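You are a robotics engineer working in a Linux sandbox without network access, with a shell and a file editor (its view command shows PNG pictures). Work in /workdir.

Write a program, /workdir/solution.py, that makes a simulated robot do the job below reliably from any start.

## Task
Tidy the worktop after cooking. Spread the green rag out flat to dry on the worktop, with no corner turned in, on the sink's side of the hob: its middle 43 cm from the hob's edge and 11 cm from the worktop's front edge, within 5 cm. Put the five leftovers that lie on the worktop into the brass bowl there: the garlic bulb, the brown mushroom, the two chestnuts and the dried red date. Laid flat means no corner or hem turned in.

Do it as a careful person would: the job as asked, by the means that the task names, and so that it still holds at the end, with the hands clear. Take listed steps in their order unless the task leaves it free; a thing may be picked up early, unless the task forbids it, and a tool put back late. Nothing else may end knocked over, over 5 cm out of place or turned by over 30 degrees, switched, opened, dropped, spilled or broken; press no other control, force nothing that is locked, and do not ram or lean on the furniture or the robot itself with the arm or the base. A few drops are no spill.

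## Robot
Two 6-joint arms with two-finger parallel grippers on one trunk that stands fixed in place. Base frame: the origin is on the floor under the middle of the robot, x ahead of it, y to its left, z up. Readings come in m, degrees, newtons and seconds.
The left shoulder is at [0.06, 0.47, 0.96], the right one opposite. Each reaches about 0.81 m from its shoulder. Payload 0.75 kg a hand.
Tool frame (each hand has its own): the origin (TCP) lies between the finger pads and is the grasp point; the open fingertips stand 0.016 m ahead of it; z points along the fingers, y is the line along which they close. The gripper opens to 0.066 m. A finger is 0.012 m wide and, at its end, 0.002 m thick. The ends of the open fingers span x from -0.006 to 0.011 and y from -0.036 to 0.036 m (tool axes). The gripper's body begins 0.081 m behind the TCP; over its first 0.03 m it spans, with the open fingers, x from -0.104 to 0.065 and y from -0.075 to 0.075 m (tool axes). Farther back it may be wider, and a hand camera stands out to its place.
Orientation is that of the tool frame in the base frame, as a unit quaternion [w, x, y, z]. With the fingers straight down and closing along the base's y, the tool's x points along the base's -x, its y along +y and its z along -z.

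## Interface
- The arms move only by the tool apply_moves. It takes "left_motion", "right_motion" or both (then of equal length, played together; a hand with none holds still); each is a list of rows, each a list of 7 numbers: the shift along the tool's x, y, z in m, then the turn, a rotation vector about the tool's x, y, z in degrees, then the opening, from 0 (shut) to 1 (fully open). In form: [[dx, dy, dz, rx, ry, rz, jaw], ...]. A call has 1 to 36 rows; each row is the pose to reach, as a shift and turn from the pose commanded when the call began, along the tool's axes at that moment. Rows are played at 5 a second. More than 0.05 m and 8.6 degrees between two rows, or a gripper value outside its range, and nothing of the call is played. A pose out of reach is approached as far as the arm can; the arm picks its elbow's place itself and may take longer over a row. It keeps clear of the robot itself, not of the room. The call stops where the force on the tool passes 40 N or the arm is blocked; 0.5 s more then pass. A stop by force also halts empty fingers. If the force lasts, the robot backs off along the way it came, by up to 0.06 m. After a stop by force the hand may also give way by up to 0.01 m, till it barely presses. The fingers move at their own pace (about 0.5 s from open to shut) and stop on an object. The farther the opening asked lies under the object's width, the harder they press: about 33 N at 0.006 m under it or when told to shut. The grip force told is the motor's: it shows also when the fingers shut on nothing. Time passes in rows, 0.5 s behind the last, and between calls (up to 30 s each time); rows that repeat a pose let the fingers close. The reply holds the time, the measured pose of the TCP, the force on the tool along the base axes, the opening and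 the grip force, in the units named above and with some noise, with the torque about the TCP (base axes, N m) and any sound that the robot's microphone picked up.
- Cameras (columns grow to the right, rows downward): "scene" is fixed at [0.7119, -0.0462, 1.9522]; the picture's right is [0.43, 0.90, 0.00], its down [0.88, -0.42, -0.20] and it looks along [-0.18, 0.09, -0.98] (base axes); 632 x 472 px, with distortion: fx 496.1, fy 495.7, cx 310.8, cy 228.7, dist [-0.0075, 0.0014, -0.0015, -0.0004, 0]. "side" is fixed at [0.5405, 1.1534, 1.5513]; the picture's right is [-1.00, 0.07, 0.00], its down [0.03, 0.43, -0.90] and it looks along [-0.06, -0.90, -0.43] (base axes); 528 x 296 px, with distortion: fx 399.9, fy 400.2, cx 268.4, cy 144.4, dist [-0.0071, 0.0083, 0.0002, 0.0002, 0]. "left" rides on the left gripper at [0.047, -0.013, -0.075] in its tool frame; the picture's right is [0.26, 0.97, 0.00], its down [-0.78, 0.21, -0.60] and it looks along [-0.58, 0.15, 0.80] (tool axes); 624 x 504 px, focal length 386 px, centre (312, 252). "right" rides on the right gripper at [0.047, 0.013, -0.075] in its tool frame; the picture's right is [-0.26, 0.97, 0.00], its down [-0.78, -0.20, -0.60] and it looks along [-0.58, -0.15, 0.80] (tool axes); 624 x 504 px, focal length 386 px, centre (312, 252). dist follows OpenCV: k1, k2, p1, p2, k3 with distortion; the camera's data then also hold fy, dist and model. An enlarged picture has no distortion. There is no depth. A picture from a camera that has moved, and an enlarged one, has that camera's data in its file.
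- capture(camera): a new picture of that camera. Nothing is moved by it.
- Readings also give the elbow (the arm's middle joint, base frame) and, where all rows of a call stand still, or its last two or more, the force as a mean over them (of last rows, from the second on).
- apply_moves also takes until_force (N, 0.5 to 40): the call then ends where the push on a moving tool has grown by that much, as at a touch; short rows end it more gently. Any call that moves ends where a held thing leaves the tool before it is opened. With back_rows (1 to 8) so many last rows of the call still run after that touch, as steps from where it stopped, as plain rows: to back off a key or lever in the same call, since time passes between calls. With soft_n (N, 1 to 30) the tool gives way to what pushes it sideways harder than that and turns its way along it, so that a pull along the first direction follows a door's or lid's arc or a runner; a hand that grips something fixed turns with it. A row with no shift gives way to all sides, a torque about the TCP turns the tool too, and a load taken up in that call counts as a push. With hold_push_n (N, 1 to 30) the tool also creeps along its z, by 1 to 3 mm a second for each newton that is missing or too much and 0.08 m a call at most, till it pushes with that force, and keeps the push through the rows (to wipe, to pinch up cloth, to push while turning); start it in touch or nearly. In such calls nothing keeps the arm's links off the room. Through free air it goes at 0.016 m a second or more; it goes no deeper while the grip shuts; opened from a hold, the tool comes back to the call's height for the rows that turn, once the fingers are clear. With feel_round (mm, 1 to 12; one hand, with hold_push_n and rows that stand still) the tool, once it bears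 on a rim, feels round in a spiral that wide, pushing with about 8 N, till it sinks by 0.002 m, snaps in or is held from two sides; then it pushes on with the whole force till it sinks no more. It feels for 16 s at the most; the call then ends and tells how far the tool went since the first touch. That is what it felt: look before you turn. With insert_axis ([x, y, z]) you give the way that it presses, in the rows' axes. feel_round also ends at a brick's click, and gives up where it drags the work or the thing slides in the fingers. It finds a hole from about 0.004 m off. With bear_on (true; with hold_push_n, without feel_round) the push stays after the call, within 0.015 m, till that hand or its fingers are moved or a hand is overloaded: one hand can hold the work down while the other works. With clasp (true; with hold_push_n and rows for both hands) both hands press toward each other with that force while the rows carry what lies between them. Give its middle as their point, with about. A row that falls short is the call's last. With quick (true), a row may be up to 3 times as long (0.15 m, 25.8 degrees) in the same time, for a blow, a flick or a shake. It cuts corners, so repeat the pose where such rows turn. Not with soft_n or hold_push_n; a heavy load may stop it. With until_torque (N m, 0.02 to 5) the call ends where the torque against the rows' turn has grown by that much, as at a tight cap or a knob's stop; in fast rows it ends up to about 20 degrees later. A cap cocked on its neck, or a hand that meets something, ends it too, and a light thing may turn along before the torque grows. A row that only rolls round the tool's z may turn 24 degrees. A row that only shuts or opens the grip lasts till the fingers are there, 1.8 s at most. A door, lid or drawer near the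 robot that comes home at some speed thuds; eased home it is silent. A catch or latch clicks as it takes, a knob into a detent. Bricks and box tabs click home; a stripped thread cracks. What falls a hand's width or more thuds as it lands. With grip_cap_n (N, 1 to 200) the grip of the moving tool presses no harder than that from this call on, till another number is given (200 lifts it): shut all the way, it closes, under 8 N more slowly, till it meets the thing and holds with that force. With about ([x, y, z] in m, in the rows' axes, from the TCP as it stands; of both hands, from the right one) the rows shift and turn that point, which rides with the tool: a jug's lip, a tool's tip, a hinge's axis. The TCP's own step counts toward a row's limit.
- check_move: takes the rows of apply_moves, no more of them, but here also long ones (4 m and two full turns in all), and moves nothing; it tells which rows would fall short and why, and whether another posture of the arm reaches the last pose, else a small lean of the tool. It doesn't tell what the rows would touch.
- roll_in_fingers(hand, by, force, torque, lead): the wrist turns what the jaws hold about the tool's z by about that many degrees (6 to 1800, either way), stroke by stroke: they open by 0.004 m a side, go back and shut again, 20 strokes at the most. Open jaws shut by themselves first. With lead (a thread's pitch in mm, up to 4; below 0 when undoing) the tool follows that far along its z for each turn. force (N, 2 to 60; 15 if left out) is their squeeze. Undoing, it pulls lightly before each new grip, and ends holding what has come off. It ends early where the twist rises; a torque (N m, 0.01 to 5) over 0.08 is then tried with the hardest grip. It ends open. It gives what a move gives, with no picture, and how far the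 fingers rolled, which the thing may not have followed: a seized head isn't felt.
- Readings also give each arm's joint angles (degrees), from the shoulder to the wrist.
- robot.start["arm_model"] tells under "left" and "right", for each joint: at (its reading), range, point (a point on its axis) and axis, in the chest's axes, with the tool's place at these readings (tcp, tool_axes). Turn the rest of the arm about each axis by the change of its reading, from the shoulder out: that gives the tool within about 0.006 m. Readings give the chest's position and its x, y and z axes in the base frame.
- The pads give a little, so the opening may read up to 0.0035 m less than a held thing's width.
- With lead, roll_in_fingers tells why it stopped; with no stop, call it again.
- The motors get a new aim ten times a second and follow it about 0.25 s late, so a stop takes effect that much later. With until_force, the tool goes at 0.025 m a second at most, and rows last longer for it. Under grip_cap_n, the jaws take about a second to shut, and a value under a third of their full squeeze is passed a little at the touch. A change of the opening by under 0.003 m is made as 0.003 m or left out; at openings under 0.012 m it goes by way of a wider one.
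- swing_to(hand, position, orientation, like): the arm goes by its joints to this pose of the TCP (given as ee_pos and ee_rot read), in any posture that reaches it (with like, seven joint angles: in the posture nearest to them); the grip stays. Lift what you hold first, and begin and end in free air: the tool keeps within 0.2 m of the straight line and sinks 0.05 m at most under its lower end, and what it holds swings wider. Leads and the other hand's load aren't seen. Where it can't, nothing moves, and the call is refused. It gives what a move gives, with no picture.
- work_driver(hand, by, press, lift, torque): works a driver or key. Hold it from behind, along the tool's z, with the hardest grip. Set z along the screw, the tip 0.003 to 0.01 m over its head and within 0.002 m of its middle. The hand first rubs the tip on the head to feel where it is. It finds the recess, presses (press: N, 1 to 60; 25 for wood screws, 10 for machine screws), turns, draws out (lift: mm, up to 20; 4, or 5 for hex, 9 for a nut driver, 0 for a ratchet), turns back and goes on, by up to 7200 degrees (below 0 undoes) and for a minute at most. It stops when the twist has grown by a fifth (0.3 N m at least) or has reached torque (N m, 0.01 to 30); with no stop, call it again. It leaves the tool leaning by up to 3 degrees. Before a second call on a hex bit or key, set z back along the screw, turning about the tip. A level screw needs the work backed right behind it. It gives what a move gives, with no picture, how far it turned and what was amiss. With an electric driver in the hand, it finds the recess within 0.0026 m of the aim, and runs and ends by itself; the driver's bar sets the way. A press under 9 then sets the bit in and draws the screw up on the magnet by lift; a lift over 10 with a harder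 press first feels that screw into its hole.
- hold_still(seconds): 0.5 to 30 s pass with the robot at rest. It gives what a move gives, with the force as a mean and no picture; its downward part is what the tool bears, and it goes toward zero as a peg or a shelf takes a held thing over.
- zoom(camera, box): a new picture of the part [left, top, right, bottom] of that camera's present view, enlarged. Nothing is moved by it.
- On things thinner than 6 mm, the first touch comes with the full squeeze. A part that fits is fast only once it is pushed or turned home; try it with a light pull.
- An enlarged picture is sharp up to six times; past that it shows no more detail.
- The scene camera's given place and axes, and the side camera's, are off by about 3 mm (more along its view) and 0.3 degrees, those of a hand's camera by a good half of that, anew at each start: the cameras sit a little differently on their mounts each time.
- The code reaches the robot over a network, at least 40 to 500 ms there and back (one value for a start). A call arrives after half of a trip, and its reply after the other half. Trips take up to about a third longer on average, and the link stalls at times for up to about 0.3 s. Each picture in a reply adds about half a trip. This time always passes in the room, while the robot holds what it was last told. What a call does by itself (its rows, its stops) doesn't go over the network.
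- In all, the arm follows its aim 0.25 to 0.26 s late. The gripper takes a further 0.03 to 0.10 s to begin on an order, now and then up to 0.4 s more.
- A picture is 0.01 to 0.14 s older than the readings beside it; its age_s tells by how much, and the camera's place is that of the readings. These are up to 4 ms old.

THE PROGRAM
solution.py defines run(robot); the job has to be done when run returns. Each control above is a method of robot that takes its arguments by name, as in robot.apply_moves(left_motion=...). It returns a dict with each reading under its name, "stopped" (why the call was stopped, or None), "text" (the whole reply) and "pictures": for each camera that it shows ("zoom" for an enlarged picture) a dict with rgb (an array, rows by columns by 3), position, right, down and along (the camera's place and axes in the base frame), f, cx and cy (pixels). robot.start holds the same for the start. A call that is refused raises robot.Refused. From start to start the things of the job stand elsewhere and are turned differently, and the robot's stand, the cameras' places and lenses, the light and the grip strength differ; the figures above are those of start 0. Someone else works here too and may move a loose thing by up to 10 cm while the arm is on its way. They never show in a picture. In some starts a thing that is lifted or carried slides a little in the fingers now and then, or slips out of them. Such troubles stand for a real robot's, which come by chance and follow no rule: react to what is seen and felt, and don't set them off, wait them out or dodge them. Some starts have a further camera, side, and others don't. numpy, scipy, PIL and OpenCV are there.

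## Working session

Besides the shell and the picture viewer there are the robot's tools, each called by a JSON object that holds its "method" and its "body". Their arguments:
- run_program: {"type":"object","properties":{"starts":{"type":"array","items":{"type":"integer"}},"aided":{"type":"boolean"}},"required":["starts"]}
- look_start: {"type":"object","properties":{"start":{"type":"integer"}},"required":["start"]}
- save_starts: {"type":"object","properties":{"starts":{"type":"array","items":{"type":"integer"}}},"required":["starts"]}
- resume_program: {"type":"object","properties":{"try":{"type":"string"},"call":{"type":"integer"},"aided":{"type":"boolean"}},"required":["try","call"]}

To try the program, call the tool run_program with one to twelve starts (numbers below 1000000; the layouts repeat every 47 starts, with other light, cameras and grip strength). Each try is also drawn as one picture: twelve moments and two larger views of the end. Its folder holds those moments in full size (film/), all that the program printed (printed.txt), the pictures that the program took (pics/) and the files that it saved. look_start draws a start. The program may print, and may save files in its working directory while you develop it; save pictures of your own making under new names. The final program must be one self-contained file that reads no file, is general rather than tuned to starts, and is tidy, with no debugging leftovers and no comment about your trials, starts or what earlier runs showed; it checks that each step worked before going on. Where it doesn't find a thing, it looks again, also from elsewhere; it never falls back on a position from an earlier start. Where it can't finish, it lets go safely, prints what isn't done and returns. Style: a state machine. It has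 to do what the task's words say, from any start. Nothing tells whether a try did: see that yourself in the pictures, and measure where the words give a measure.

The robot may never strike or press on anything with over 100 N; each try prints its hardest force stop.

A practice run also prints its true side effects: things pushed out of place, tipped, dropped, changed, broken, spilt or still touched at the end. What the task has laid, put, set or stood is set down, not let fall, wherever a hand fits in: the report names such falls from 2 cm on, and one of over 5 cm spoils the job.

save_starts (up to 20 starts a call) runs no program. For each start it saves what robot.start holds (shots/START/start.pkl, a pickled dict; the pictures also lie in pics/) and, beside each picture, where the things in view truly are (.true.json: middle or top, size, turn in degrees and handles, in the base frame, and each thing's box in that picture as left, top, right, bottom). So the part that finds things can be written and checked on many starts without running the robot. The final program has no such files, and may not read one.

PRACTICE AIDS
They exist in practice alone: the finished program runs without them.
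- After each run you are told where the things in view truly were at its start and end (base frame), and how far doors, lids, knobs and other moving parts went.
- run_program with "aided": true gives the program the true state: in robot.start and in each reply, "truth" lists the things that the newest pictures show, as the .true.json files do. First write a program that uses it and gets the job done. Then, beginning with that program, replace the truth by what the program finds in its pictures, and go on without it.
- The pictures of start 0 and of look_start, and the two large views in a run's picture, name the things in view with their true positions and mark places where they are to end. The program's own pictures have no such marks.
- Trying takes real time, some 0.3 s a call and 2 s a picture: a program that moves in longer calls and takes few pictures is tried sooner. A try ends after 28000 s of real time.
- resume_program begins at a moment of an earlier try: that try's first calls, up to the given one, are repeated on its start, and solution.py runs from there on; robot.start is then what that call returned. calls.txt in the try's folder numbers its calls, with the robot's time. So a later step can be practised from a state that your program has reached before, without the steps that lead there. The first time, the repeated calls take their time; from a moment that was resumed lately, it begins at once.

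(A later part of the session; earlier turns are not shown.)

```bash
cd /workdir && ./mk.sh && wc -l src/*.py solution.py && cat mk.sh && cat src/a_geometry.py
```

```text
   190 src/a_geometry.py
   292 src/b_sight.py
    79 src/c_speckles.py
   230 src/d_arm.py
   320 src/e_plan.py
   260 src/f_job.py
    50 src/z_debug.py
  1421 solution.py
  2842 total
#!/bin/bash
# development build: the library parts, the debugging helpers and one experiment
cd /workdir; cat $(ls src/[a-y]_*.py) src/z_debug.py "$@" > solution.py; python3 -m py_compile solution.py
"""Tidies the worktop: lays the rag out at its place, then puts the leftovers into the bowl."""
from collections import Counter
from dataclasses import dataclass

import cv2
import numpy as np
from scipy.optimize import least_squares
from scipy.spatial.transform import Rotation

HANDS = ("left", "right")
UP = np.array([0.0, 0.0, 1.0])
TOP = 0.88                  # height of the worktop


# ---------------------------------------------------------------- geometry

def rotation(vector):
    return Rotation.from_rotvec(vector).as_matrix()


def rotation_vector(matrix):
    return Rotation.from_matrix(matrix).as_rotvec()


def heading(degrees):
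    return np.stack([np.cos(np.radians(degrees)), np.sin(np.radians(degrees))], axis=-1)


def bearing(way):
    return np.degrees(np.arctan2(way[..., 1], way[..., 0]))


def length(vectors):
    return np.linalg.norm(vectors, axis=-1)


def combinations(*choices):
    return [grid.ravel() for grid in np.meshgrid(*choices, indexing="ij")]


def tool_axes(yaw, tilt):
    """Fingers closing level, their tips leaning by tilt from straight down toward yaw."""
    yaw, tilt = np.radians(np.broadcast_arrays(yaw, tilt))
    y = np.stack([-np.sin(yaw), np.cos(yaw), 0 * yaw], axis=-1)
    z = np.stack([np.sin(tilt) * np.cos(yaw), np.sin(tilt) * np.sin(yaw), -np.cos(tilt)], axis=-1)
    return np.stack([np.cross(y, z), y, z], axis=-1)


def between(start, goal, parts):
    """Places and axes at these parts of the way from one pose to another."""
    turn = rotation_vector(goal[1] @ start[1].T)
    return start[0] + np.outer(parts, goal[0] - start[0]), rotation(np.outer(parts, turn)) @ start[1]


def raised(pose, height):
    return pose[0] + height * UP, pose[1]


def above(xy, height):
    """The points that lie this high over places of the worktop."""
    return np.concatenate([xy, np.broadcast_to(TOP + np.asarray(height), np.shape(xy)[:-1])[..., None]], axis=-1)


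def circle(centre, radius, count=36):
    return centre + radius * heading(np.arange(count) * 360 / count)


def hull(points):
    return cv2.convexHull(np.asarray(points, np.float32))[:, 0].astype(float)


def centroid(outline):
    moments = cv2.moments(np.float32(1000 * outline))
    return np.array([moments["m10"], moments["m01"]]) / moments["m00"] / 1000


def box(outline):
    """The corners of the smallest rectangle round an outline."""
    return cv2.boxPoints(cv2.minAreaRect(np.float32(1000 * outline))) / 1000.0


def sides(outline):
    """The short and the long side of that rectangle, as vectors."""
    return sorted(np.diff(box(outline)[:3], axis=0), key=length)


def traced(outline, count):
    """Evenly spaced points round an outline."""
    loop = np.vstack([outline, outline[:1]])
    way = np.r_[0, np.cumsum(np.linalg.norm(np.diff(loop, axis=0), axis=1))]
    return np.stack([np.interp(np.arange(count) * way[-1] / count, way, part) for part in loop.T], axis=1)


def camera_axes(picture):
    return np.stack([picture["right"], picture["down"], picture["along"]], axis=1)


def moved_camera(picture, position, axes):
    return dict(picture, position=position, right=axes[:, 0], down=axes[:, 1], along=axes[:, 2])


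def project(picture, points):
    """The pixels at which a picture shows points of the base frame."""
    local = (np.asarray(points, float) - picture["position"]) @ camera_axes(picture)
    depth = np.maximum(local[..., 2], 1e-3)
    x, y = local[..., 0] / depth, local[..., 1] / depth
    if picture.get("dist") is not None:
        k1, k2, p1, p2, k3 = picture["dist"]
        r = x * x + y * y
        gain = 1 + r * (k1 + r * (k2 + r * k3))
        x, y = (x * gain + 2 * p1 * x * y + p2 * (r + 2 * x * x),
                y * gain + 2 * p2 * x * y + p1 * (r + 2 * y * y))
    return np.stack([picture["cx"] + picture["f"] * x,
                     picture["cy"] + picture.get("fy", picture["f"]) * y], axis=-1)


class Sheet:
    """A level grid over the worktop; rows run along x, columns along y."""

    def __init__(self, low, high, cell=0.001):
        self.low, self.cell = np.array(low, float), cell
        counts = np.round((np.array(high) - self.low) / cell).astype(int)
        self.xy = self.place(np.moveaxis(np.indices(counts), 0, -1))
        self.points = np.dstack([self.xy, np.full(counts, TOP)])

    def place(self, index):
        return self.low + self.cell * np.asarray(index, float)

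    def index(self, xy):
        return np.round((np.asarray(xy) - self.low) / self.cell).astype(int)

    def read(self, grid, xy):
        """The values of a grid at these places; its rim stands for what lies beyond."""
        index = self.index(xy)
        return grid[index[..., 0].clip(0, grid.shape[0] - 1), index[..., 1].clip(0, grid.shape[1] - 1)]

    def filled(self, outline):
        mask = np.zeros(self.xy.shape[:2], np.uint8)
        return cv2.fillConvexPoly(mask, self.index(outline)[:, ::-1].astype(np.int32), 1) > 0

    def distances(self, xy):
        return np.hypot(self.xy[..., 0] - xy[0], self.xy[..., 1] - xy[1])

    def view(self, picture, image):
        """An image of the picture's seen from straight above, where it is valid, and the pixels used."""
        pixels = project(picture, self.points).astype(np.float32)
        seen = np.all((pixels > 1) & (pixels < np.array(image.shape[1::-1]) - 2), axis=-1)
        return cv2.remap(image, pixels, None, cv2.INTER_LINEAR), seen, pixels


def disc(radius):
    return cv2.getStructuringElement(cv2.MORPH_ELLIPSE, (2 * radius + 1, 2 * radius + 1))


def opened(mask, radius):
    return cv2.morphologyEx(mask.astype(np.uint8), cv2.MORPH_OPEN, disc(radius)) > 0


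def closed(mask, radius):
    return cv2.morphologyEx(mask.astype(np.uint8), cv2.MORPH_CLOSE, disc(radius)) > 0


def grown(mask, radius):
    return cv2.dilate(mask.astype(np.uint8), disc(radius)) > 0


def depths(mask):
    """How many cells deep each cell lies in a mask."""
    return cv2.distanceTransform(mask.astype(np.uint8), cv2.DIST_L2, cv2.DIST_MASK_PRECISE)


def largest(mask):
    count, labels, stats, _ = cv2.connectedComponentsWithStats(mask.astype(np.uint8))
    return labels == 1 + np.argmax(stats[1:, cv2.CC_STAT_AREA]) if count > 1 else mask


def best_match(mask, pattern):
    """The cell at which a pattern of weights gathers most of a mask, and how much."""
    score = cv2.filter2D(mask.astype(np.float32), -1, pattern.astype(np.float32), borderType=cv2.BORDER_CONSTANT)
    plateau = largest(score > score.max() - 0.03)
    return np.argwhere(plateau).mean(axis=0), score.max()


def blurred(image, sigma):
    return cv2.GaussianBlur(np.asarray(image, np.float32), (0, 0), sigma)


def gray(picture):
    return cv2.cvtColor(picture["rgb"], cv2.COLOR_RGB2GRAY)
```

```bash
cd /workdir && cat src/d_arm.py
```

```text
# ---------------------------------------------------------------- the arms

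JOINTS = [0, 1, 3, 4, 5, 6]
FULL_OPENING = 0.066
LINK, WRIST_TO_TCP = 0.303, 0.2     # lengths of upper arm and forearm, and of the hand
EASY_STRETCH = 0.584                # from shoulder to wrist; beyond it friction may read like a collision
FULL_STRETCH = 0.6


class Halted(Exception):
    """A move ended before its last row."""


class Arm:
    """One arm, moved in true poses: it allows for its joints' friction and their misreading."""

    def __init__(self, robot, hand):
        self.robot, self.hand = robot, hand
        model, chest = robot.start["arm_model"][hand], np.array(robot.start["chest position"])
        self.model_angles = np.radians(model["at"])[JOINTS]
        self.pivots = np.array(model["point"])[JOINTS] + chest
        self.axes = np.array(model["axis"])[JOINTS]
        self.axes /= np.linalg.norm(self.axes, axis=1, keepdims=True)
        self.model_place = np.array(model["tcp"]) + chest
        self.model_axes = Rotation.from_matrix(np.transpose(model["tool_axes"])).as_matrix()
        self.shoulder = self.pivots[1]
        self.excess, self.ways = np.zeros(6), np.zeros(6)
        # What the reading misses: six joint angles and a shift, with their covariance.
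        self.error = np.zeros(9)
        self.doubt = np.diag(np.r_[np.radians([0.5, 0.7, 0.7, 4, 3, 3]), [0.005] * 3] ** 2)
        self.jaw, self.reach, self.stalls = FULL_OPENING, EASY_STRETCH, 0
        place, axes = self.read(robot.start)
        self.command, self.command_guessed = self.hanging_from(), False
        camera = robot.start["pictures"][hand]
        self.mount, self.aim = axes.T @ (camera["position"] - place), axes.T @ camera_axes(camera)
        self.sighted_at = None

    def distance(self, places):
        return length(places[..., :2] - self.shoulder[:2])

    def bearing(self, places):
        return bearing(places[..., :2] - self.shoulder[:2])

    def posture(self, places, axes):
        """How far the wrist is from the shoulder, and by how many degrees it bends down."""
        wrist = places - self.error[6:] - WRIST_TO_TCP * axes[..., 2] - self.shoulder
        stretch = length(wrist)
        forearm = np.arcsin(wrist[..., 2] / stretch) - np.arccos(np.minimum(stretch / (2 * LINK), 1))
        ahead = np.sum(axes[..., :2, 2] * wrist[..., :2], axis=-1) / length(wrist[..., :2])
        return stretch, np.degrees(forearm - np.arctan2(axes[..., 2, 2], ahead))

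    def within_reach(self, place, axes):
        """The place, drawn level toward the shoulder if the arm would be too straight there."""
        wrist = place - self.error[6:] - WRIST_TO_TCP * axes[:, 2] - self.shoulder
        beyond = max(0.0, 1 - np.sqrt((self.reach + 0.004) ** 2 - wrist[2] ** 2) / length(wrist[:2]))
        return place - beyond * wrist * [1, 1, 0]

    @property
    def shut(self):
        return self.jaw < 0.01

    def holds(self):
        return self.shut and self.opening > 0.004 and self.squeeze > 1.5

    def lead(self, angles, ways):
        """How far the command must lead joints that turn these ways, against weight and friction."""
        place, axes, _ = self.forward(angles)
        out = self.distance(place - WRIST_TO_TCP * axes[:, 2]) - 0.5
        sag = [0.04, -1.42 - 5.3 * out, 0.05, -0.19, -0.17, 0.1]
        friction = [0.16, 1.18 + 0.8 * out, 0.55, 0.11, 0.28, 0.18]
        return np.radians(sag + ways * friction)

    def hanging_from(self):
        """The command from which the arm would have sagged to where it is."""
        return self.forward(self.angles + np.radians([0, -0.55, 0, 0, 0, 0]))[:2]

    def forward(self, angles):
        """The tool's place, its axes and the Jacobian at these joint angles."""
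        turn, shift, axes, pivots = np.eye(3), np.zeros(3), [], []
        for joint, axis, pivot in zip(rotation(self.axes * (angles - self.model_angles)[:, None]), self.axes, self.pivots):
            axes.append(turn @ axis)
            pivots.append(turn @ pivot + shift)
            shift, turn = shift + turn @ (pivot - joint @ pivot), turn @ joint
        place = turn @ self.model_place + shift
        return place, turn @ self.model_axes, np.c_[np.cross(axes, place - np.array(pivots)), axes].T

    def inverse(self, place, axes, angles):
        for _ in range(30):
            at, turned, jacobian = self.forward(angles)
            miss = np.r_[place - at, rotation_vector(axes @ turned.T)]
            if np.abs(miss).max() < 1e-5:
                break
            step = np.linalg.solve(jacobian.T @ jacobian + 1e-5 * np.eye(6), jacobian.T @ miss)
            angles = angles + step * min(1.0, 0.3 / np.abs(step).max())
            angles[2] = max(angles[2], np.radians(12))
        return angles

    def read(self, reply):
        w, x, y, z = reply[self.hand + "_ee_rot"]
        pose = np.array(reply[self.hand + "_ee_pos"]), Rotation.from_quat([x, y, z, w]).as_matrix()
        self.angles = self.inverse(*pose, np.radians(reply[self.hand + "_joint angles"])[JOINTS])
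        self.opening, self.squeeze = reply[self.hand + "_opening"], reply[self.hand + "_finger_force"]
        self.reply = reply  # DEBUG
        return pose

    @property
    def lag(self):
        """How far each joint trails its command."""
        return np.clip(self.inverse(*self.command, self.angles) - self.angles, -0.09, 0.09)

    @property
    def pose(self):
        place, axes, _ = self.forward(self.angles + self.error[:6])
        return place + self.error[6:], axes

    def pose_behind(self, picture):
        axes = Rotation.from_matrix(camera_axes(picture) @ self.aim.T).as_matrix()
        return picture["position"] - axes @ self.mount, axes

    def look(self, speckles):
        """Corrects the arm's pose from its camera, and gives the picture."""
        picture = self.robot.capture(camera=self.hand)["pictures"][self.hand]
        self.angles = self.inverse(*self.pose_behind(picture), self.angles)
        place, axes = self.pose
        expected = moved_camera(picture, place + axes @ self.mount, axes @ self.aim)
        for reach in (50,) if self.sighted_at is None else (14, 40):
            found = speckles.locate(expected, reach)
            if found is not None:
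                DEBUG("look", self.hand, self.pose_behind(found)[0].round(4), "surprise mm", ((self.pose_behind(found)[0] - place) * 1000).round(1), "deg", np.degrees(axes.T @ rotation_vector(self.pose_behind(found)[1] @ axes.T)).round(1))
                self.correct(*self.pose_behind(found))
                return found
        DEBUG("look", self.hand, "FAILED")
        return expected

    def correct(self, true_place, true_axes):
        """A Kalman update of the reading's error."""
        drift = 0.0 if self.sighted_at is None else 0.3 + min(1.0, length(self.angles - self.sighted_at))
        self.doubt += np.diag((drift * np.r_[np.radians([0.1, 0.1, 0.1, 0.6, 0.4, 0.4]), [0.001] * 3]) ** 2)
        noise = np.diag(np.r_[[0.0002] * 3, [0.001] * 3] ** 2)
        before = self.error
        for _ in range(3):
            place, axes, jacobian = self.forward(self.angles + self.error[:6])
            effect = np.c_[jacobian, np.eye(6, 3)]
            miss = np.r_[true_place - place - self.error[6:], rotation_vector(true_axes @ axes.T)]
            gain = self.doubt @ effect.T @ np.linalg.inv(effect @ self.doubt @ effect.T + noise)
            self.error = before + gain @ (miss + effect @ (self.error - before))
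        self.doubt = self.doubt - gain @ effect @ self.doubt
        self.sighted_at = self.angles

    def course(self, poses, pace):
        """The joints' readings, row by row, along true poses; the rows get shorter toward the end."""
        poses = [self.pose, *poses]
        steps = [max(length(b[0] - a[0]), 0.2 * length(rotation_vector(b[1] @ a[1].T)), 1e-6)
                 for a, b in zip(poses, poses[1:])]
        way, marks, step = np.r_[0, np.cumsum(steps)], [sum(steps)], 0.003
        while marks[0] > 1.3 * step:
            marks.insert(0, marks[0] - step)
            step = min(1.7 * step, pace)
        angles, course = self.angles + self.error[:6], []
        for mark in marks:
            leg = min(np.searchsorted(way, mark), len(steps)) - 1
            (place,), (axes,) = between(poses[leg], poses[leg + 1], [(mark - way[leg]) / steps[leg]])
            angles = self.inverse(self.within_reach(place, axes) - self.error[6:], axes, angles)
            course.append(angles - self.error[:6])
        return course

    def commands(self, course):
        """The poses to command, a row apart at most, for the joints to follow a course; and their last ways."""
        reached, lag, ways, commands = self.angles, self.lag, self.ways, [self.command]
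        for angles in course:
            moving = np.abs(angles - reached) > np.radians(0.1)
            ways = np.where(moving, np.sign(angles - reached), ways)
            # What a joint lacked last time still holds if it goes on the same way.
            fading = np.exp(-length(angles - self.angles) / 0.5) * (ways == self.ways)
            lag = np.where(moving, self.lead(angles, ways) + fading * self.excess, lag)
            reached = np.where(moving, angles, reached)
            last, goal = commands[-1], self.forward(reached + lag)[:2]
            size = max(length(goal[0] - last[0]) / 0.046, length(rotation_vector(goal[1] @ last[1].T)) / np.radians(8))
            commands += zip(*between(last, goal, np.linspace(0, 1, int(size) + 2)[1:]))
        return commands[1:], ways

    def move(self, *poses, pace=0.03, jaw=None, touching=False):
        """Goes through true poses, pace metres a row, with the fingers told to open by jaw."""
        self.jaw = self.jaw if jaw is None else jaw
        course = self.course(poses, pace)
        before = self.angles  # DEBUG
        commands, self.ways = self.commands(course)
        commands.append(commands[-1])
        for first in range(0, len(commands), 36):
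            self.send(commands[first:first + 36])
        self.excess = np.clip(self.lag - self.lead(self.angles, self.ways), -0.012, 0.012) * (not touching)
        DEBUG("move", self.hand, len(commands), "t", self.reply["t"], "miss mm", ((self.forward(self.angles)[0] - self.forward(course[-1])[0]) * 1000).round(1), "ways", self.ways.astype(int), "travel", np.degrees(self.angles - before).round(1), "excess", np.degrees(self.lag - self.lead(self.angles, self.ways)).round(2), "J3", np.degrees(self.angles[2]).round(), "minJ5", np.degrees(np.min(course, axis=0)[4]).round(), "F", self.reply[self.hand + "_wrist_force"], "jaw", self.opening, self.reply[self.hand + "_finger_force"])

    def settle(self, pose, tolerance):
        """Creeps to a pose close by, a second time if it stays too far off, and tells how far off it ends."""
        for _ in range(2):
            self.move(pose, pace=0.005, touching=True)
            miss = length(self.pose[0] - pose[0])
            if miss < tolerance:
                break
        DEBUG("settle miss", ((self.pose[0] - pose[0]) * 1000).round(1))
        return miss

    def rest(self):
        """Goes out of the cameras' way; after that long move the joints' lead tells the command."""
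        side = np.sign(self.shoulder[1])
        self.move((np.array([0.25, 0.25 * side, 1.08]), tool_axes(-30 * side, 0)), pace=0.04)
        self.reach = EASY_STRETCH
        if self.command_guessed:
            self.command = self.forward(self.angles + self.lead(self.angles, self.ways))[:2]
            self.command_guessed, self.excess = False, np.zeros(6)

    def grip(self, jaw, **options):
        self.jaw = jaw
        self.send([self.command] * 3, **options)
        DEBUG("grip", self.hand, jaw, "t", self.reply["t"], "jaw", self.opening, self.reply[self.hand + "_finger_force"])

    def send(self, commands, **options):
        place, axes = self.command
        rows = [[*(axes.T @ (to - place)), *np.degrees(rotation_vector(axes.T @ to_axes)), self.jaw / FULL_OPENING]
                for to, to_axes in commands]
        reply = self.robot.apply_moves(**{self.hand + "_motion": np.array(rows).tolist()}, **options)
        self.read(reply)
        if reply["stopped"]:
            DEBUG("STOPPED", reply["stopped"], "| TEXT", reply["text"].replace("\n", " ; ")[:600])
            self.command, self.command_guessed, self.excess = self.hanging_from(), True, np.zeros(6)
            self.stalls += "force" in reply["stopped"]
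            raise Halted(reply["stopped"])
        self.command = commands[-1]
```

```bash
cd /workdir && cat src/e_plan.py
```

```text
# ---------------------------------------------------------------- choosing poses

FINGER = ([-0.016, 0.000, 0.025, 0.048],        # at these distances behind the TCP:
          [-0.002, -0.009, -0.020, -0.029],     # a finger's least x,
          [0.008, 0.013, 0.021, 0.028],         # its greatest x
          [0.002, 0.010, 0.022, 0.028])         # and its thickness
TIP = np.array([0.008, 0.0, 0.016])             # the fingertips' lower edge when the tool leans
# Where on the pads a thing's waist may lie, and what it costs to hold it that near their ends.
HOLDS = np.array([[0.002, 0.0, 0.001], [0.003, 0.0, 0.0045], [0.004, 0.0, 0.008], [0.002, 0.0, 0.011]])
HOLD_COSTS = np.array([0.0, 0.3, 0.8, 2.5])
HAND_BODY = np.vstack([np.transpose(combinations(*spans)) for spans in (
    ([-0.028, 0.0, 0.03], np.linspace(-0.075, 0.075, 15), [-0.065]),        # rail
    ([0.045, 0.068], np.linspace(-0.027, 0.027, 6), [-0.066, -0.095]),      # camera
    ([-0.104, -0.07], [-0.03, 0.0, 0.03], [-0.081]),                        # bracket
    ([0.045], [-0.03, -0.01, 0.01, 0.03], [-0.11, -0.13]))])                # wrist
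MARGINS = {0.003: np.inf, 0.006: 1.2, 0.010: 0.4}   # what it costs to come closer than this to a thing
MOST_COST = 18                                      # of a grasp that is still tried
TILTS = np.r_[0:48:4, 48:65:2]
DELAYS = {DATE: 0, CHESTNUT: 1, MUSHROOM: 25, GARLIC: 70}   # big things had better go into the bowl last
HIGH = {DATE: 0.028, CHESTNUT: 0.028, MUSHROOM: 0.036, GARLIC: 0.045}   # let go higher up, a thing may tumble


def hand_points(opening):
    """Points on the outside of a gripper, in its tool frame."""
    points = []
    for back in np.linspace(-0.016, 0.056, 11):
        low, high, thickness = (np.interp(back, FINGER[0], values) for values in FINGER[1:])
        points += [(x, side * (opening / 2 + out * thickness), -back) for side in (-1, 1)
                   for x, out in ((low, 0), (low, 1), ((low + high) / 2, 1), (high, 1), (high, 0.5), (high, 0))]
    return np.vstack([points, HAND_BODY])


def cheapest(costs, count=1):
    """The indices of the lowest finite costs."""
    order = np.argsort(costs)[:count]
    return order[np.isfinite(costs[order])]


class Relief:
    """How high things stand over each place of the worktop."""

    def __init__(self, scene, without=()):
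        sheet = self.sheet = scene.sheet
        # Unknown things may stand on whatever isn't bare worktop, such as the hob.
        heights = np.where(depths(~scene.bare & scene.on_top) * sheet.cell > 0.06, 0.2, 0.0)
        heights = np.maximum(heights, HOB_HEIGHT * (scene.on_top & (scene.worktop.measured(sheet.xy)[..., 1] < 0.002)))
        radii = sheet.distances(scene.bowl.centre)
        heights[radii < BOWL.outer] = np.interp(radii[radii < BOWL.outer], *BOWL_INSIDE)
        heap = tuple(sheet.index(scene.heap).T)
        heights[heap] = np.maximum(heights[heap], HEAP_TOP)
        for thing in scene.things + scene.gathered:
            if thing is not scene.bowl and thing not in without:
                kind, depth = thing.kind, depths(sheet.filled(thing.outline))
                dome = np.sqrt(1 - (1 - depth / max(depth.max(), 1)) ** 2)
                heights = np.maximum(heights, (thing.base + kind.waist + dome * (kind.height - kind.waist)) * (depth > 0))
                if kind in (MUSHROOM, GARLIC):
                    stalk = sheet.distances(thing.centre) < 0.01
                    heights[stalk] = np.maximum(heights[stalk], thing.base + (STEM_TOP if kind is MUSHROOM else 0.048))
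        self.grids = {0: np.float32(heights)}

    def grid(self, margin):
        if margin not in self.grids:
            heights = self.grids[0]
            things = np.float32((heights + margin) * (heights > RAG.height + 0.001))
            self.grids[margin] = np.maximum(heights, cv2.dilate(things, disc(round(margin / self.sheet.cell))))
        return self.grids[margin]

    def lifts(self, places, axes, points, margins):
        """For each margin, how far each pose must be raised for these points of the tool to be clear."""
        world = places[:, None] + points @ np.swapaxes(axes, 1, 2)
        floors = self.sheet.read(np.dstack([self.grid(margin) for margin in margins]), world[..., :2])
        return (TOP + floors - world[..., 2:]).max(axis=1).T

    def crowding(self, places, axes, points):
        """The cost of how close these poses bring the points to anything."""
        short = self.lifts(places, axes, points, MARGINS) > 0.0001
        return sum(np.where(too_close, cost, 0) for too_close, cost in zip(short, MARGINS.values()))

    def route(self, poses, points, height):
        """The way through these poses, raised where it must be to keep the points high and clear."""
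        legs, way = [], [0.0]
        for start, goal in zip(poses, poses[1:]):
            span = max(length((goal[0] - start[0])[:2]), 0.1 * length(rotation_vector(goal[1] @ start[1].T)))
            parts = np.linspace(0, 1, int(span / 0.006) + 2)
            legs.append(between(start, goal, parts))
            way += list(way[-1] + span * parts)
        (places, axes), way = map(np.concatenate, zip(*legs)), np.array(way[1:])
        lowest = (points @ np.swapaxes(axes, 1, 2))[..., 2].min(axis=1)
        least = np.max([places[:, 2], places[:, 2] + self.lifts(places, axes, points, [0.012])[0], TOP + height - lowest], axis=0)
        least = np.max(least - 1.5 * np.abs(way - way[:, None]), axis=1)
        places[:, 2] = np.minimum(np.maximum.accumulate(least), np.maximum.accumulate(least[::-1])[::-1])
        return list(zip(places, axes))


@dataclass
class Grasp:
    arm: Arm
    thing: Thing
    pose: tuple
    yaw: float
    tilt: float
    width: float
    opening: float
    cost: float

    def in_tool(self, points):
        return (points - self.pose[0]) @ self.pose[1]

    def load(self):
        """The corners of a box round the held thing, where it is now."""
        kind, (place, axes) = self.thing.kind, self.arm.pose
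        middle = place + axes @ self.in_tool(above(self.thing.centre, self.thing.base + kind.height / 2))
        return middle + np.transpose(combinations(*[[-kind.outer, kind.outer]] * 3))

    @property
    def loosened(self):
        return min(self.width + 0.011, FULL_OPENING)


@dataclass
class Transfer:
    """A grasp and the pose in which to let go, in the bowl or on the worktop."""
    grasp: Grasp
    release: tuple
    into_bowl: bool
    cost: float


@dataclass
class Slide:
    """The poses between which two fingertips, pressed on the rag, move it."""
    arm: Arm
    start: tuple
    end: tuple
    laid: Thing


class Planner:
    """Searches the poses that an arm reaches for those that keep best clear of everything."""

    PRESS_OPENING = 0.05

    def __init__(self, scene, arms, failures):
        self.scene, self.arms, self.failures = scene, arms, failures
        self.bowl_arm = min(arms, key=lambda arm: arm.distance(scene.bowl.centre))

    @staticmethod
    def strain(arm, places, axes, tilts, reach=EASY_STRETCH):
        """The cost of a stretched arm, a straight wrist and a leaning or twisted tool."""
        stretch, bend = arm.posture(places, axes)
        twist = (bearing(axes[..., 1]) - 90 - arm.bearing(places) + 180) % 360 - 180
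        wariness = 1 + 3 * min(arm.stalls, 2)
        cost = (wariness * (np.maximum(stretch - 0.555, 0) / 0.019) ** 2 + np.maximum(22 - bend, 0) / 3
                + (twist / 120) ** 2 + (tilts / 38) ** 2 + np.maximum(tilts - 48, 0) / 10)
        return np.where((stretch < reach) & (bend > 14), cost, np.inf)

    def grasps(self, arm, thing, relief):
        """The best grasp of a thing for each tilt of the tool, cheapest first."""
        if thing.stem is None:
            outline, waist, floor = traced(thing.outline, 60), thing.base + thing.kind.waist, thing.base
        else:
            outline, waist, floor = circle(thing.stem, STEM_RADIUS), STEM_TOP - 0.007, MUSHROOM.height + 0.002
        centre = centroid(outline)
        floor = max(floor, relief.sheet.read(relief.grid(0), circle(centre, 0.004)).max()) + 0.0005
        yaws, tilts, holds = combinations(arm.bearing(centre) + np.arange(-102, 103, 6), TILTS, range(len(HOLDS)))
        forward, sideways = heading(yaws), heading(yaws + 90)
        ahead, aside = forward @ (outline - centre).T, sideways @ (outline - centre).T
        widths = np.ptp(aside, axis=1)
        # The pads meet the outline at its outermost points, which should face each other.
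        first, second = (np.average(ahead, axis=1, weights=np.exp(side * aside / 0.0008)) for side in (1, -1))
        xy = (centre + forward * np.clip((first + second) / 2, -0.004, 0.004)[:, None]
              + sideways * (aside.max(axis=1) - widths / 2)[:, None])
        axes = tool_axes(yaws, tilts)
        places = above(xy, waist) - np.einsum("nij,nj->ni", axes, HOLDS[holds])
        rise = np.maximum(TOP + floor - (places + axes @ TIP)[:, 2], 0)
        places[:, 2] += rise
        base_cost = (self.strain(arm, places, axes, tilts, FULL_STRETCH) + HOLD_COSTS[holds] + (rise / 0.0012) ** 2
                     + ((first - second) / (0.3 * widths)) ** 2 + (widths - widths.min()) / 0.012)
        for failed in self.failures:
            if thing.lies_like(failed.thing):
                base_cost += 1.5 + 3 * (failed.arm is arm) * (heading(failed.yaw) @ forward.T > 0.95)
        found, last_resort = [], 20 * (arm.posture(places, axes)[0] > EASY_STRETCH)
        for room in (0.012, 0.009, 0.006):
            openings = np.minimum(np.round((widths + 2 * room) / 0.003) * 0.003, FULL_OPENING)
            costs = base_cost + (0.0055 / np.maximum((openings - widths) / 2, 1e-4)) ** 3
            for opening in np.unique(openings):
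                chosen = (openings == opening) & (costs < MOST_COST)
                costs[chosen] += relief.crowding(places[chosen], axes[chosen], hand_points(opening))
            found += [Grasp(arm, thing, (places[i], axes[i]), yaws[i], tilts[i], widths[i], openings[i],
                            costs[i] + last_resort[i]) for i in np.flatnonzero(costs < MOST_COST)]
        found.sort(key=lambda grasp: grasp.cost)
        return list({grasp.tilt: grasp for grasp in found[::-1]}.values())

    def releases(self, grasp, spots, height, tilts, relief):
        """The best pose to let go at each spot, reached from this height, and its cost, which grows with the fall."""
        spot, turns, tilts = combinations(np.arange(len(spots)), np.arange(-75, 76, 15), tilts)
        axes = tool_axes(grasp.arm.bearing(spots[spot]) + turns, tilts)
        thing = grasp.thing
        places = above(spots[spot], height) - axes @ grasp.in_tool(above(thing.centre, thing.base + thing.kind.waist))
        costs = self.strain(grasp.arm, places, axes, tilts) + ((tilts - grasp.tilt) / 40) ** 2
        ok = np.isfinite(costs)
        resting, load_clear = relief.lifts(places[ok], axes[ok], grasp.in_tool(thing.underside()), [0, 0.003])
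        hand = hand_points(grasp.loosened)
        lift = np.maximum(np.maximum(load_clear, resting + 0.001), relief.lifts(places[ok], axes[ok], hand, [0.004])[0])
        places[ok, 2] += lift
        fall = np.where(lift - resting < 0.035, lift - resting, np.inf)
        rest = height + resting - thing.kind.waist
        costs[ok] += (fall / 0.012) ** 2 + rest / 0.012 + relief.crowding(places[ok], axes[ok], hand) / 2
        costs[ok] += np.clip(rest + fall - HIGH[thing.kind], 0, 0.016) / 0.002
        best = np.argmin(costs.reshape(len(spots), -1), axis=1) + np.arange(len(spots)) * (len(spot) // len(spots))
        return costs[best], list(zip(places[best], axes[best]))

    def into_bowl(self, arm, thing, relief):
        grasps = self.grasps(arm, thing, relief)
        if not grasps:
            return None
        grasp = min(grasps, key=lambda grasp: grasp.cost)
        centre, widest = self.scene.bowl.centre, min(BOWL.outer - 0.006 - thing.kind.outer, 0.032)
        spots = np.vstack([circle(centre, share * widest, count) for share, count in ((0, 1), (0.4, 6), (0.75, 10), (1, 14))])
        costs, poses = self.releases(grasp, spots, 0.06, np.arange(0, 65, 8), relief)
        if thing.kind is MUSHROOM:      # it has to leave room for the garlic
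            costs += (widest - length(spots - centre)) / 0.006
        for best in cheapest(costs):
            return Transfer(grasp, poses[best], True, grasp.cost + costs[best])

    def onto_worktop(self, arm, thing, relief, taken):
        """Sets a thing down off the taken cells, where the arm nearest to the bowl gets at it best."""
        scene, sheet = self.scene, self.scene.sheet
        spots = scene.worktop.place(*combinations(np.arange(thing.kind.outer + 0.003, 0.25, 0.008), np.arange(0.05, 0.7, 0.008)))
        room = depths((scene.bare | ~scene.on_top) & (relief.grid(0) == 0) & ~taken) * sheet.cell
        spots = spots[(sheet.read(room, spots) > thing.kind.outer + 0.001) & (arm.distance(spots) < 0.735)
                      & (length(spots - thing.centre) > 0.02)]
        far = np.clip(self.bowl_arm.distance(spots) - 0.58, 0, 0.19) / 0.07
        guesses = far ** 2 + length(spots - scene.bowl.centre) / 0.2 + (0.033 / scene.worktop.measured(spots)[:, 0]) ** 3
        order = np.argsort(guesses)
        likely = np.r_[order[:40], order[40:600:8]]
        spots, guesses = spots[likely], guesses[likely]
        options = {}
        for grasp in self.grasps(arm, thing, relief) if len(spots) else []:
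            costs, poses = self.releases(grasp, spots, 0.025, [grasp.tilt], relief)
            for spot in np.flatnonzero(costs < 8):
                option = Transfer(grasp, poses[spot], False, grasp.cost + costs[spot] + guesses[spot])
                options[spot] = min(option, options.get(spot, option), key=lambda option: option.cost)
        shortlist = sorted(options, key=lambda spot: options[spot].cost)[:16]
        for spot in shortlist:
            option = options[spot]
            turn = bearing(option.release[1][:, 1]) - 90 - option.grasp.yaw
            onward = self.into_bowl(self.bowl_arm, thing.moved(spots[spot], turn), relief)
            option.cost += (onward.cost if onward else 30) - guesses[spot] / 2
        return min((options[spot] for spot in shortlist), key=lambda option: option.cost, default=None)

    def next_transfer(self):
        """The next step toward getting a thing into the bowl: straight there, or to a better place first."""
        def score(option):
            return option.cost + DELAYS[option.grasp.thing.kind]

        best = None
        for thing in sorted(self.scene.loose, key=lambda thing: DELAYS[thing.kind]):
            if best and score(best) < DELAYS[thing.kind] + 2:
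                break
            relief = Relief(self.scene, without=[thing])
            options = [self.into_bowl(arm, thing, relief) for arm in self.arms]
            if all(option is None or option.cost > 7 for option in options):
                options += [self.onto_worktop(arm, thing, relief, np.zeros_like(self.scene.bare)) for arm in self.arms]
            DEBUG("  options", thing.kind.name, [o and (o.grasp.arm.hand[0], o.into_bowl, round(float(o.grasp.cost), 1), round(float(o.cost), 1)) for o in options])
            best = min(filter(None, [best, *options]), key=score, default=None)
        return best

    def set_aside(self, thing, taken):
        relief = Relief(self.scene, without=[thing])
        options = [self.onto_worktop(arm, thing, relief, taken) for arm in self.arms]
        return min(filter(None, options), key=lambda option: option.cost, default=None)

    def swept(self, laid):
        """The cells that the rag passes on its way to lie like this."""
        return grown(self.scene.sheet.filled(hull(np.vstack([self.scene.rag.outline, laid.outline]))), 6)

    def in_the_way(self, laid):
        swept = self.swept(laid)
        return [thing for thing in self.scene.loose if self.scene.sheet.read(swept, traced(thing.outline, 24)).any()]

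    def next_slide(self):
        """How to slide the rag to its place, or as near to it as the bowl and the arms' reach allow."""
        scene, rag = self.scene, self.scene.rag
        skew = (bearing(scene.worktop.along) - bearing(sides(rag.outline)[1]) + 90) % 180 - 90
        shifts = np.transpose(combinations([-0.01, 0, 0.012, 0.024], [-0.012, 0, 0.012, 0.024]))
        for shift in sorted(shifts, key=length):
            turn = np.clip(skew, -20, 20)
            laid = rag.moved(scene.worktop.place(*(shift + [RAG_FROM_FRONT, RAG_FROM_HOB])), turn)
            if scene.sheet.distances(scene.bowl.centre)[self.swept(laid)].min() < 0.05:
                continue
            relief = Relief(scene, without=[rag, *self.in_the_way(laid)])
            options = [option for arm in self.arms for option in self.presses(arm, laid, turn, relief)]
            if options:
                return min(options, key=lambda option: option[0])[1]

    def presses(self, arm, laid, turn, relief):
        """The cost of an arm's best way to slide the rag, and that way; pressing ahead of the middle is best."""
        rag = self.scene.rag
        way = bearing(laid.centre - rag.centre)
        ahead, aside, yaws, tilts = combinations(np.arange(0, 0.051, 0.01), np.arange(-0.02, 0.021, 0.01),
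                                                 arm.bearing(laid.centre) - turn + np.arange(-30, 31, 10), TILTS[2:])
        offsets = np.outer(ahead, heading(way)) + np.outer(aside, heading(way + 90))
        inset = depths(self.scene.sheet.filled(rag.outline)) * self.scene.sheet.cell
        costs = ((0.035 - ahead) / 0.025) ** 2 + (aside / 0.02) ** 2
        for side in (-1, 1):
            fingers = rag.centre + offsets + side * self.PRESS_OPENING / 2 * heading(yaws + 90)
            costs[self.scene.sheet.read(inset, fingers) < 0.014] = np.inf
        poses = []
        for part in np.linspace(0, 1, 9):
            axes = tool_axes(yaws + part * turn, tilts)
            xy = rag.centre + part * (laid.centre - rag.centre) + offsets @ heading([part * turn, part * turn + 90])
            poses.append((above(xy, RAG.height) - axes @ TIP, axes))
        costs += np.max([self.strain(arm, *pose, tilts) for pose in poses], axis=0)
        ok = np.isfinite(costs)
        hand = hand_points(self.PRESS_OPENING)
        costs[ok] += np.max([relief.crowding(places[ok] - 0.002 * UP, axes[ok], hand) for places, axes in poses], axis=0)
        return [(costs[i], Slide(arm, *[(places[i], axes[i]) for places, axes in (poses[0], poses[-1])], laid))
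                for i in cheapest(costs)]
```

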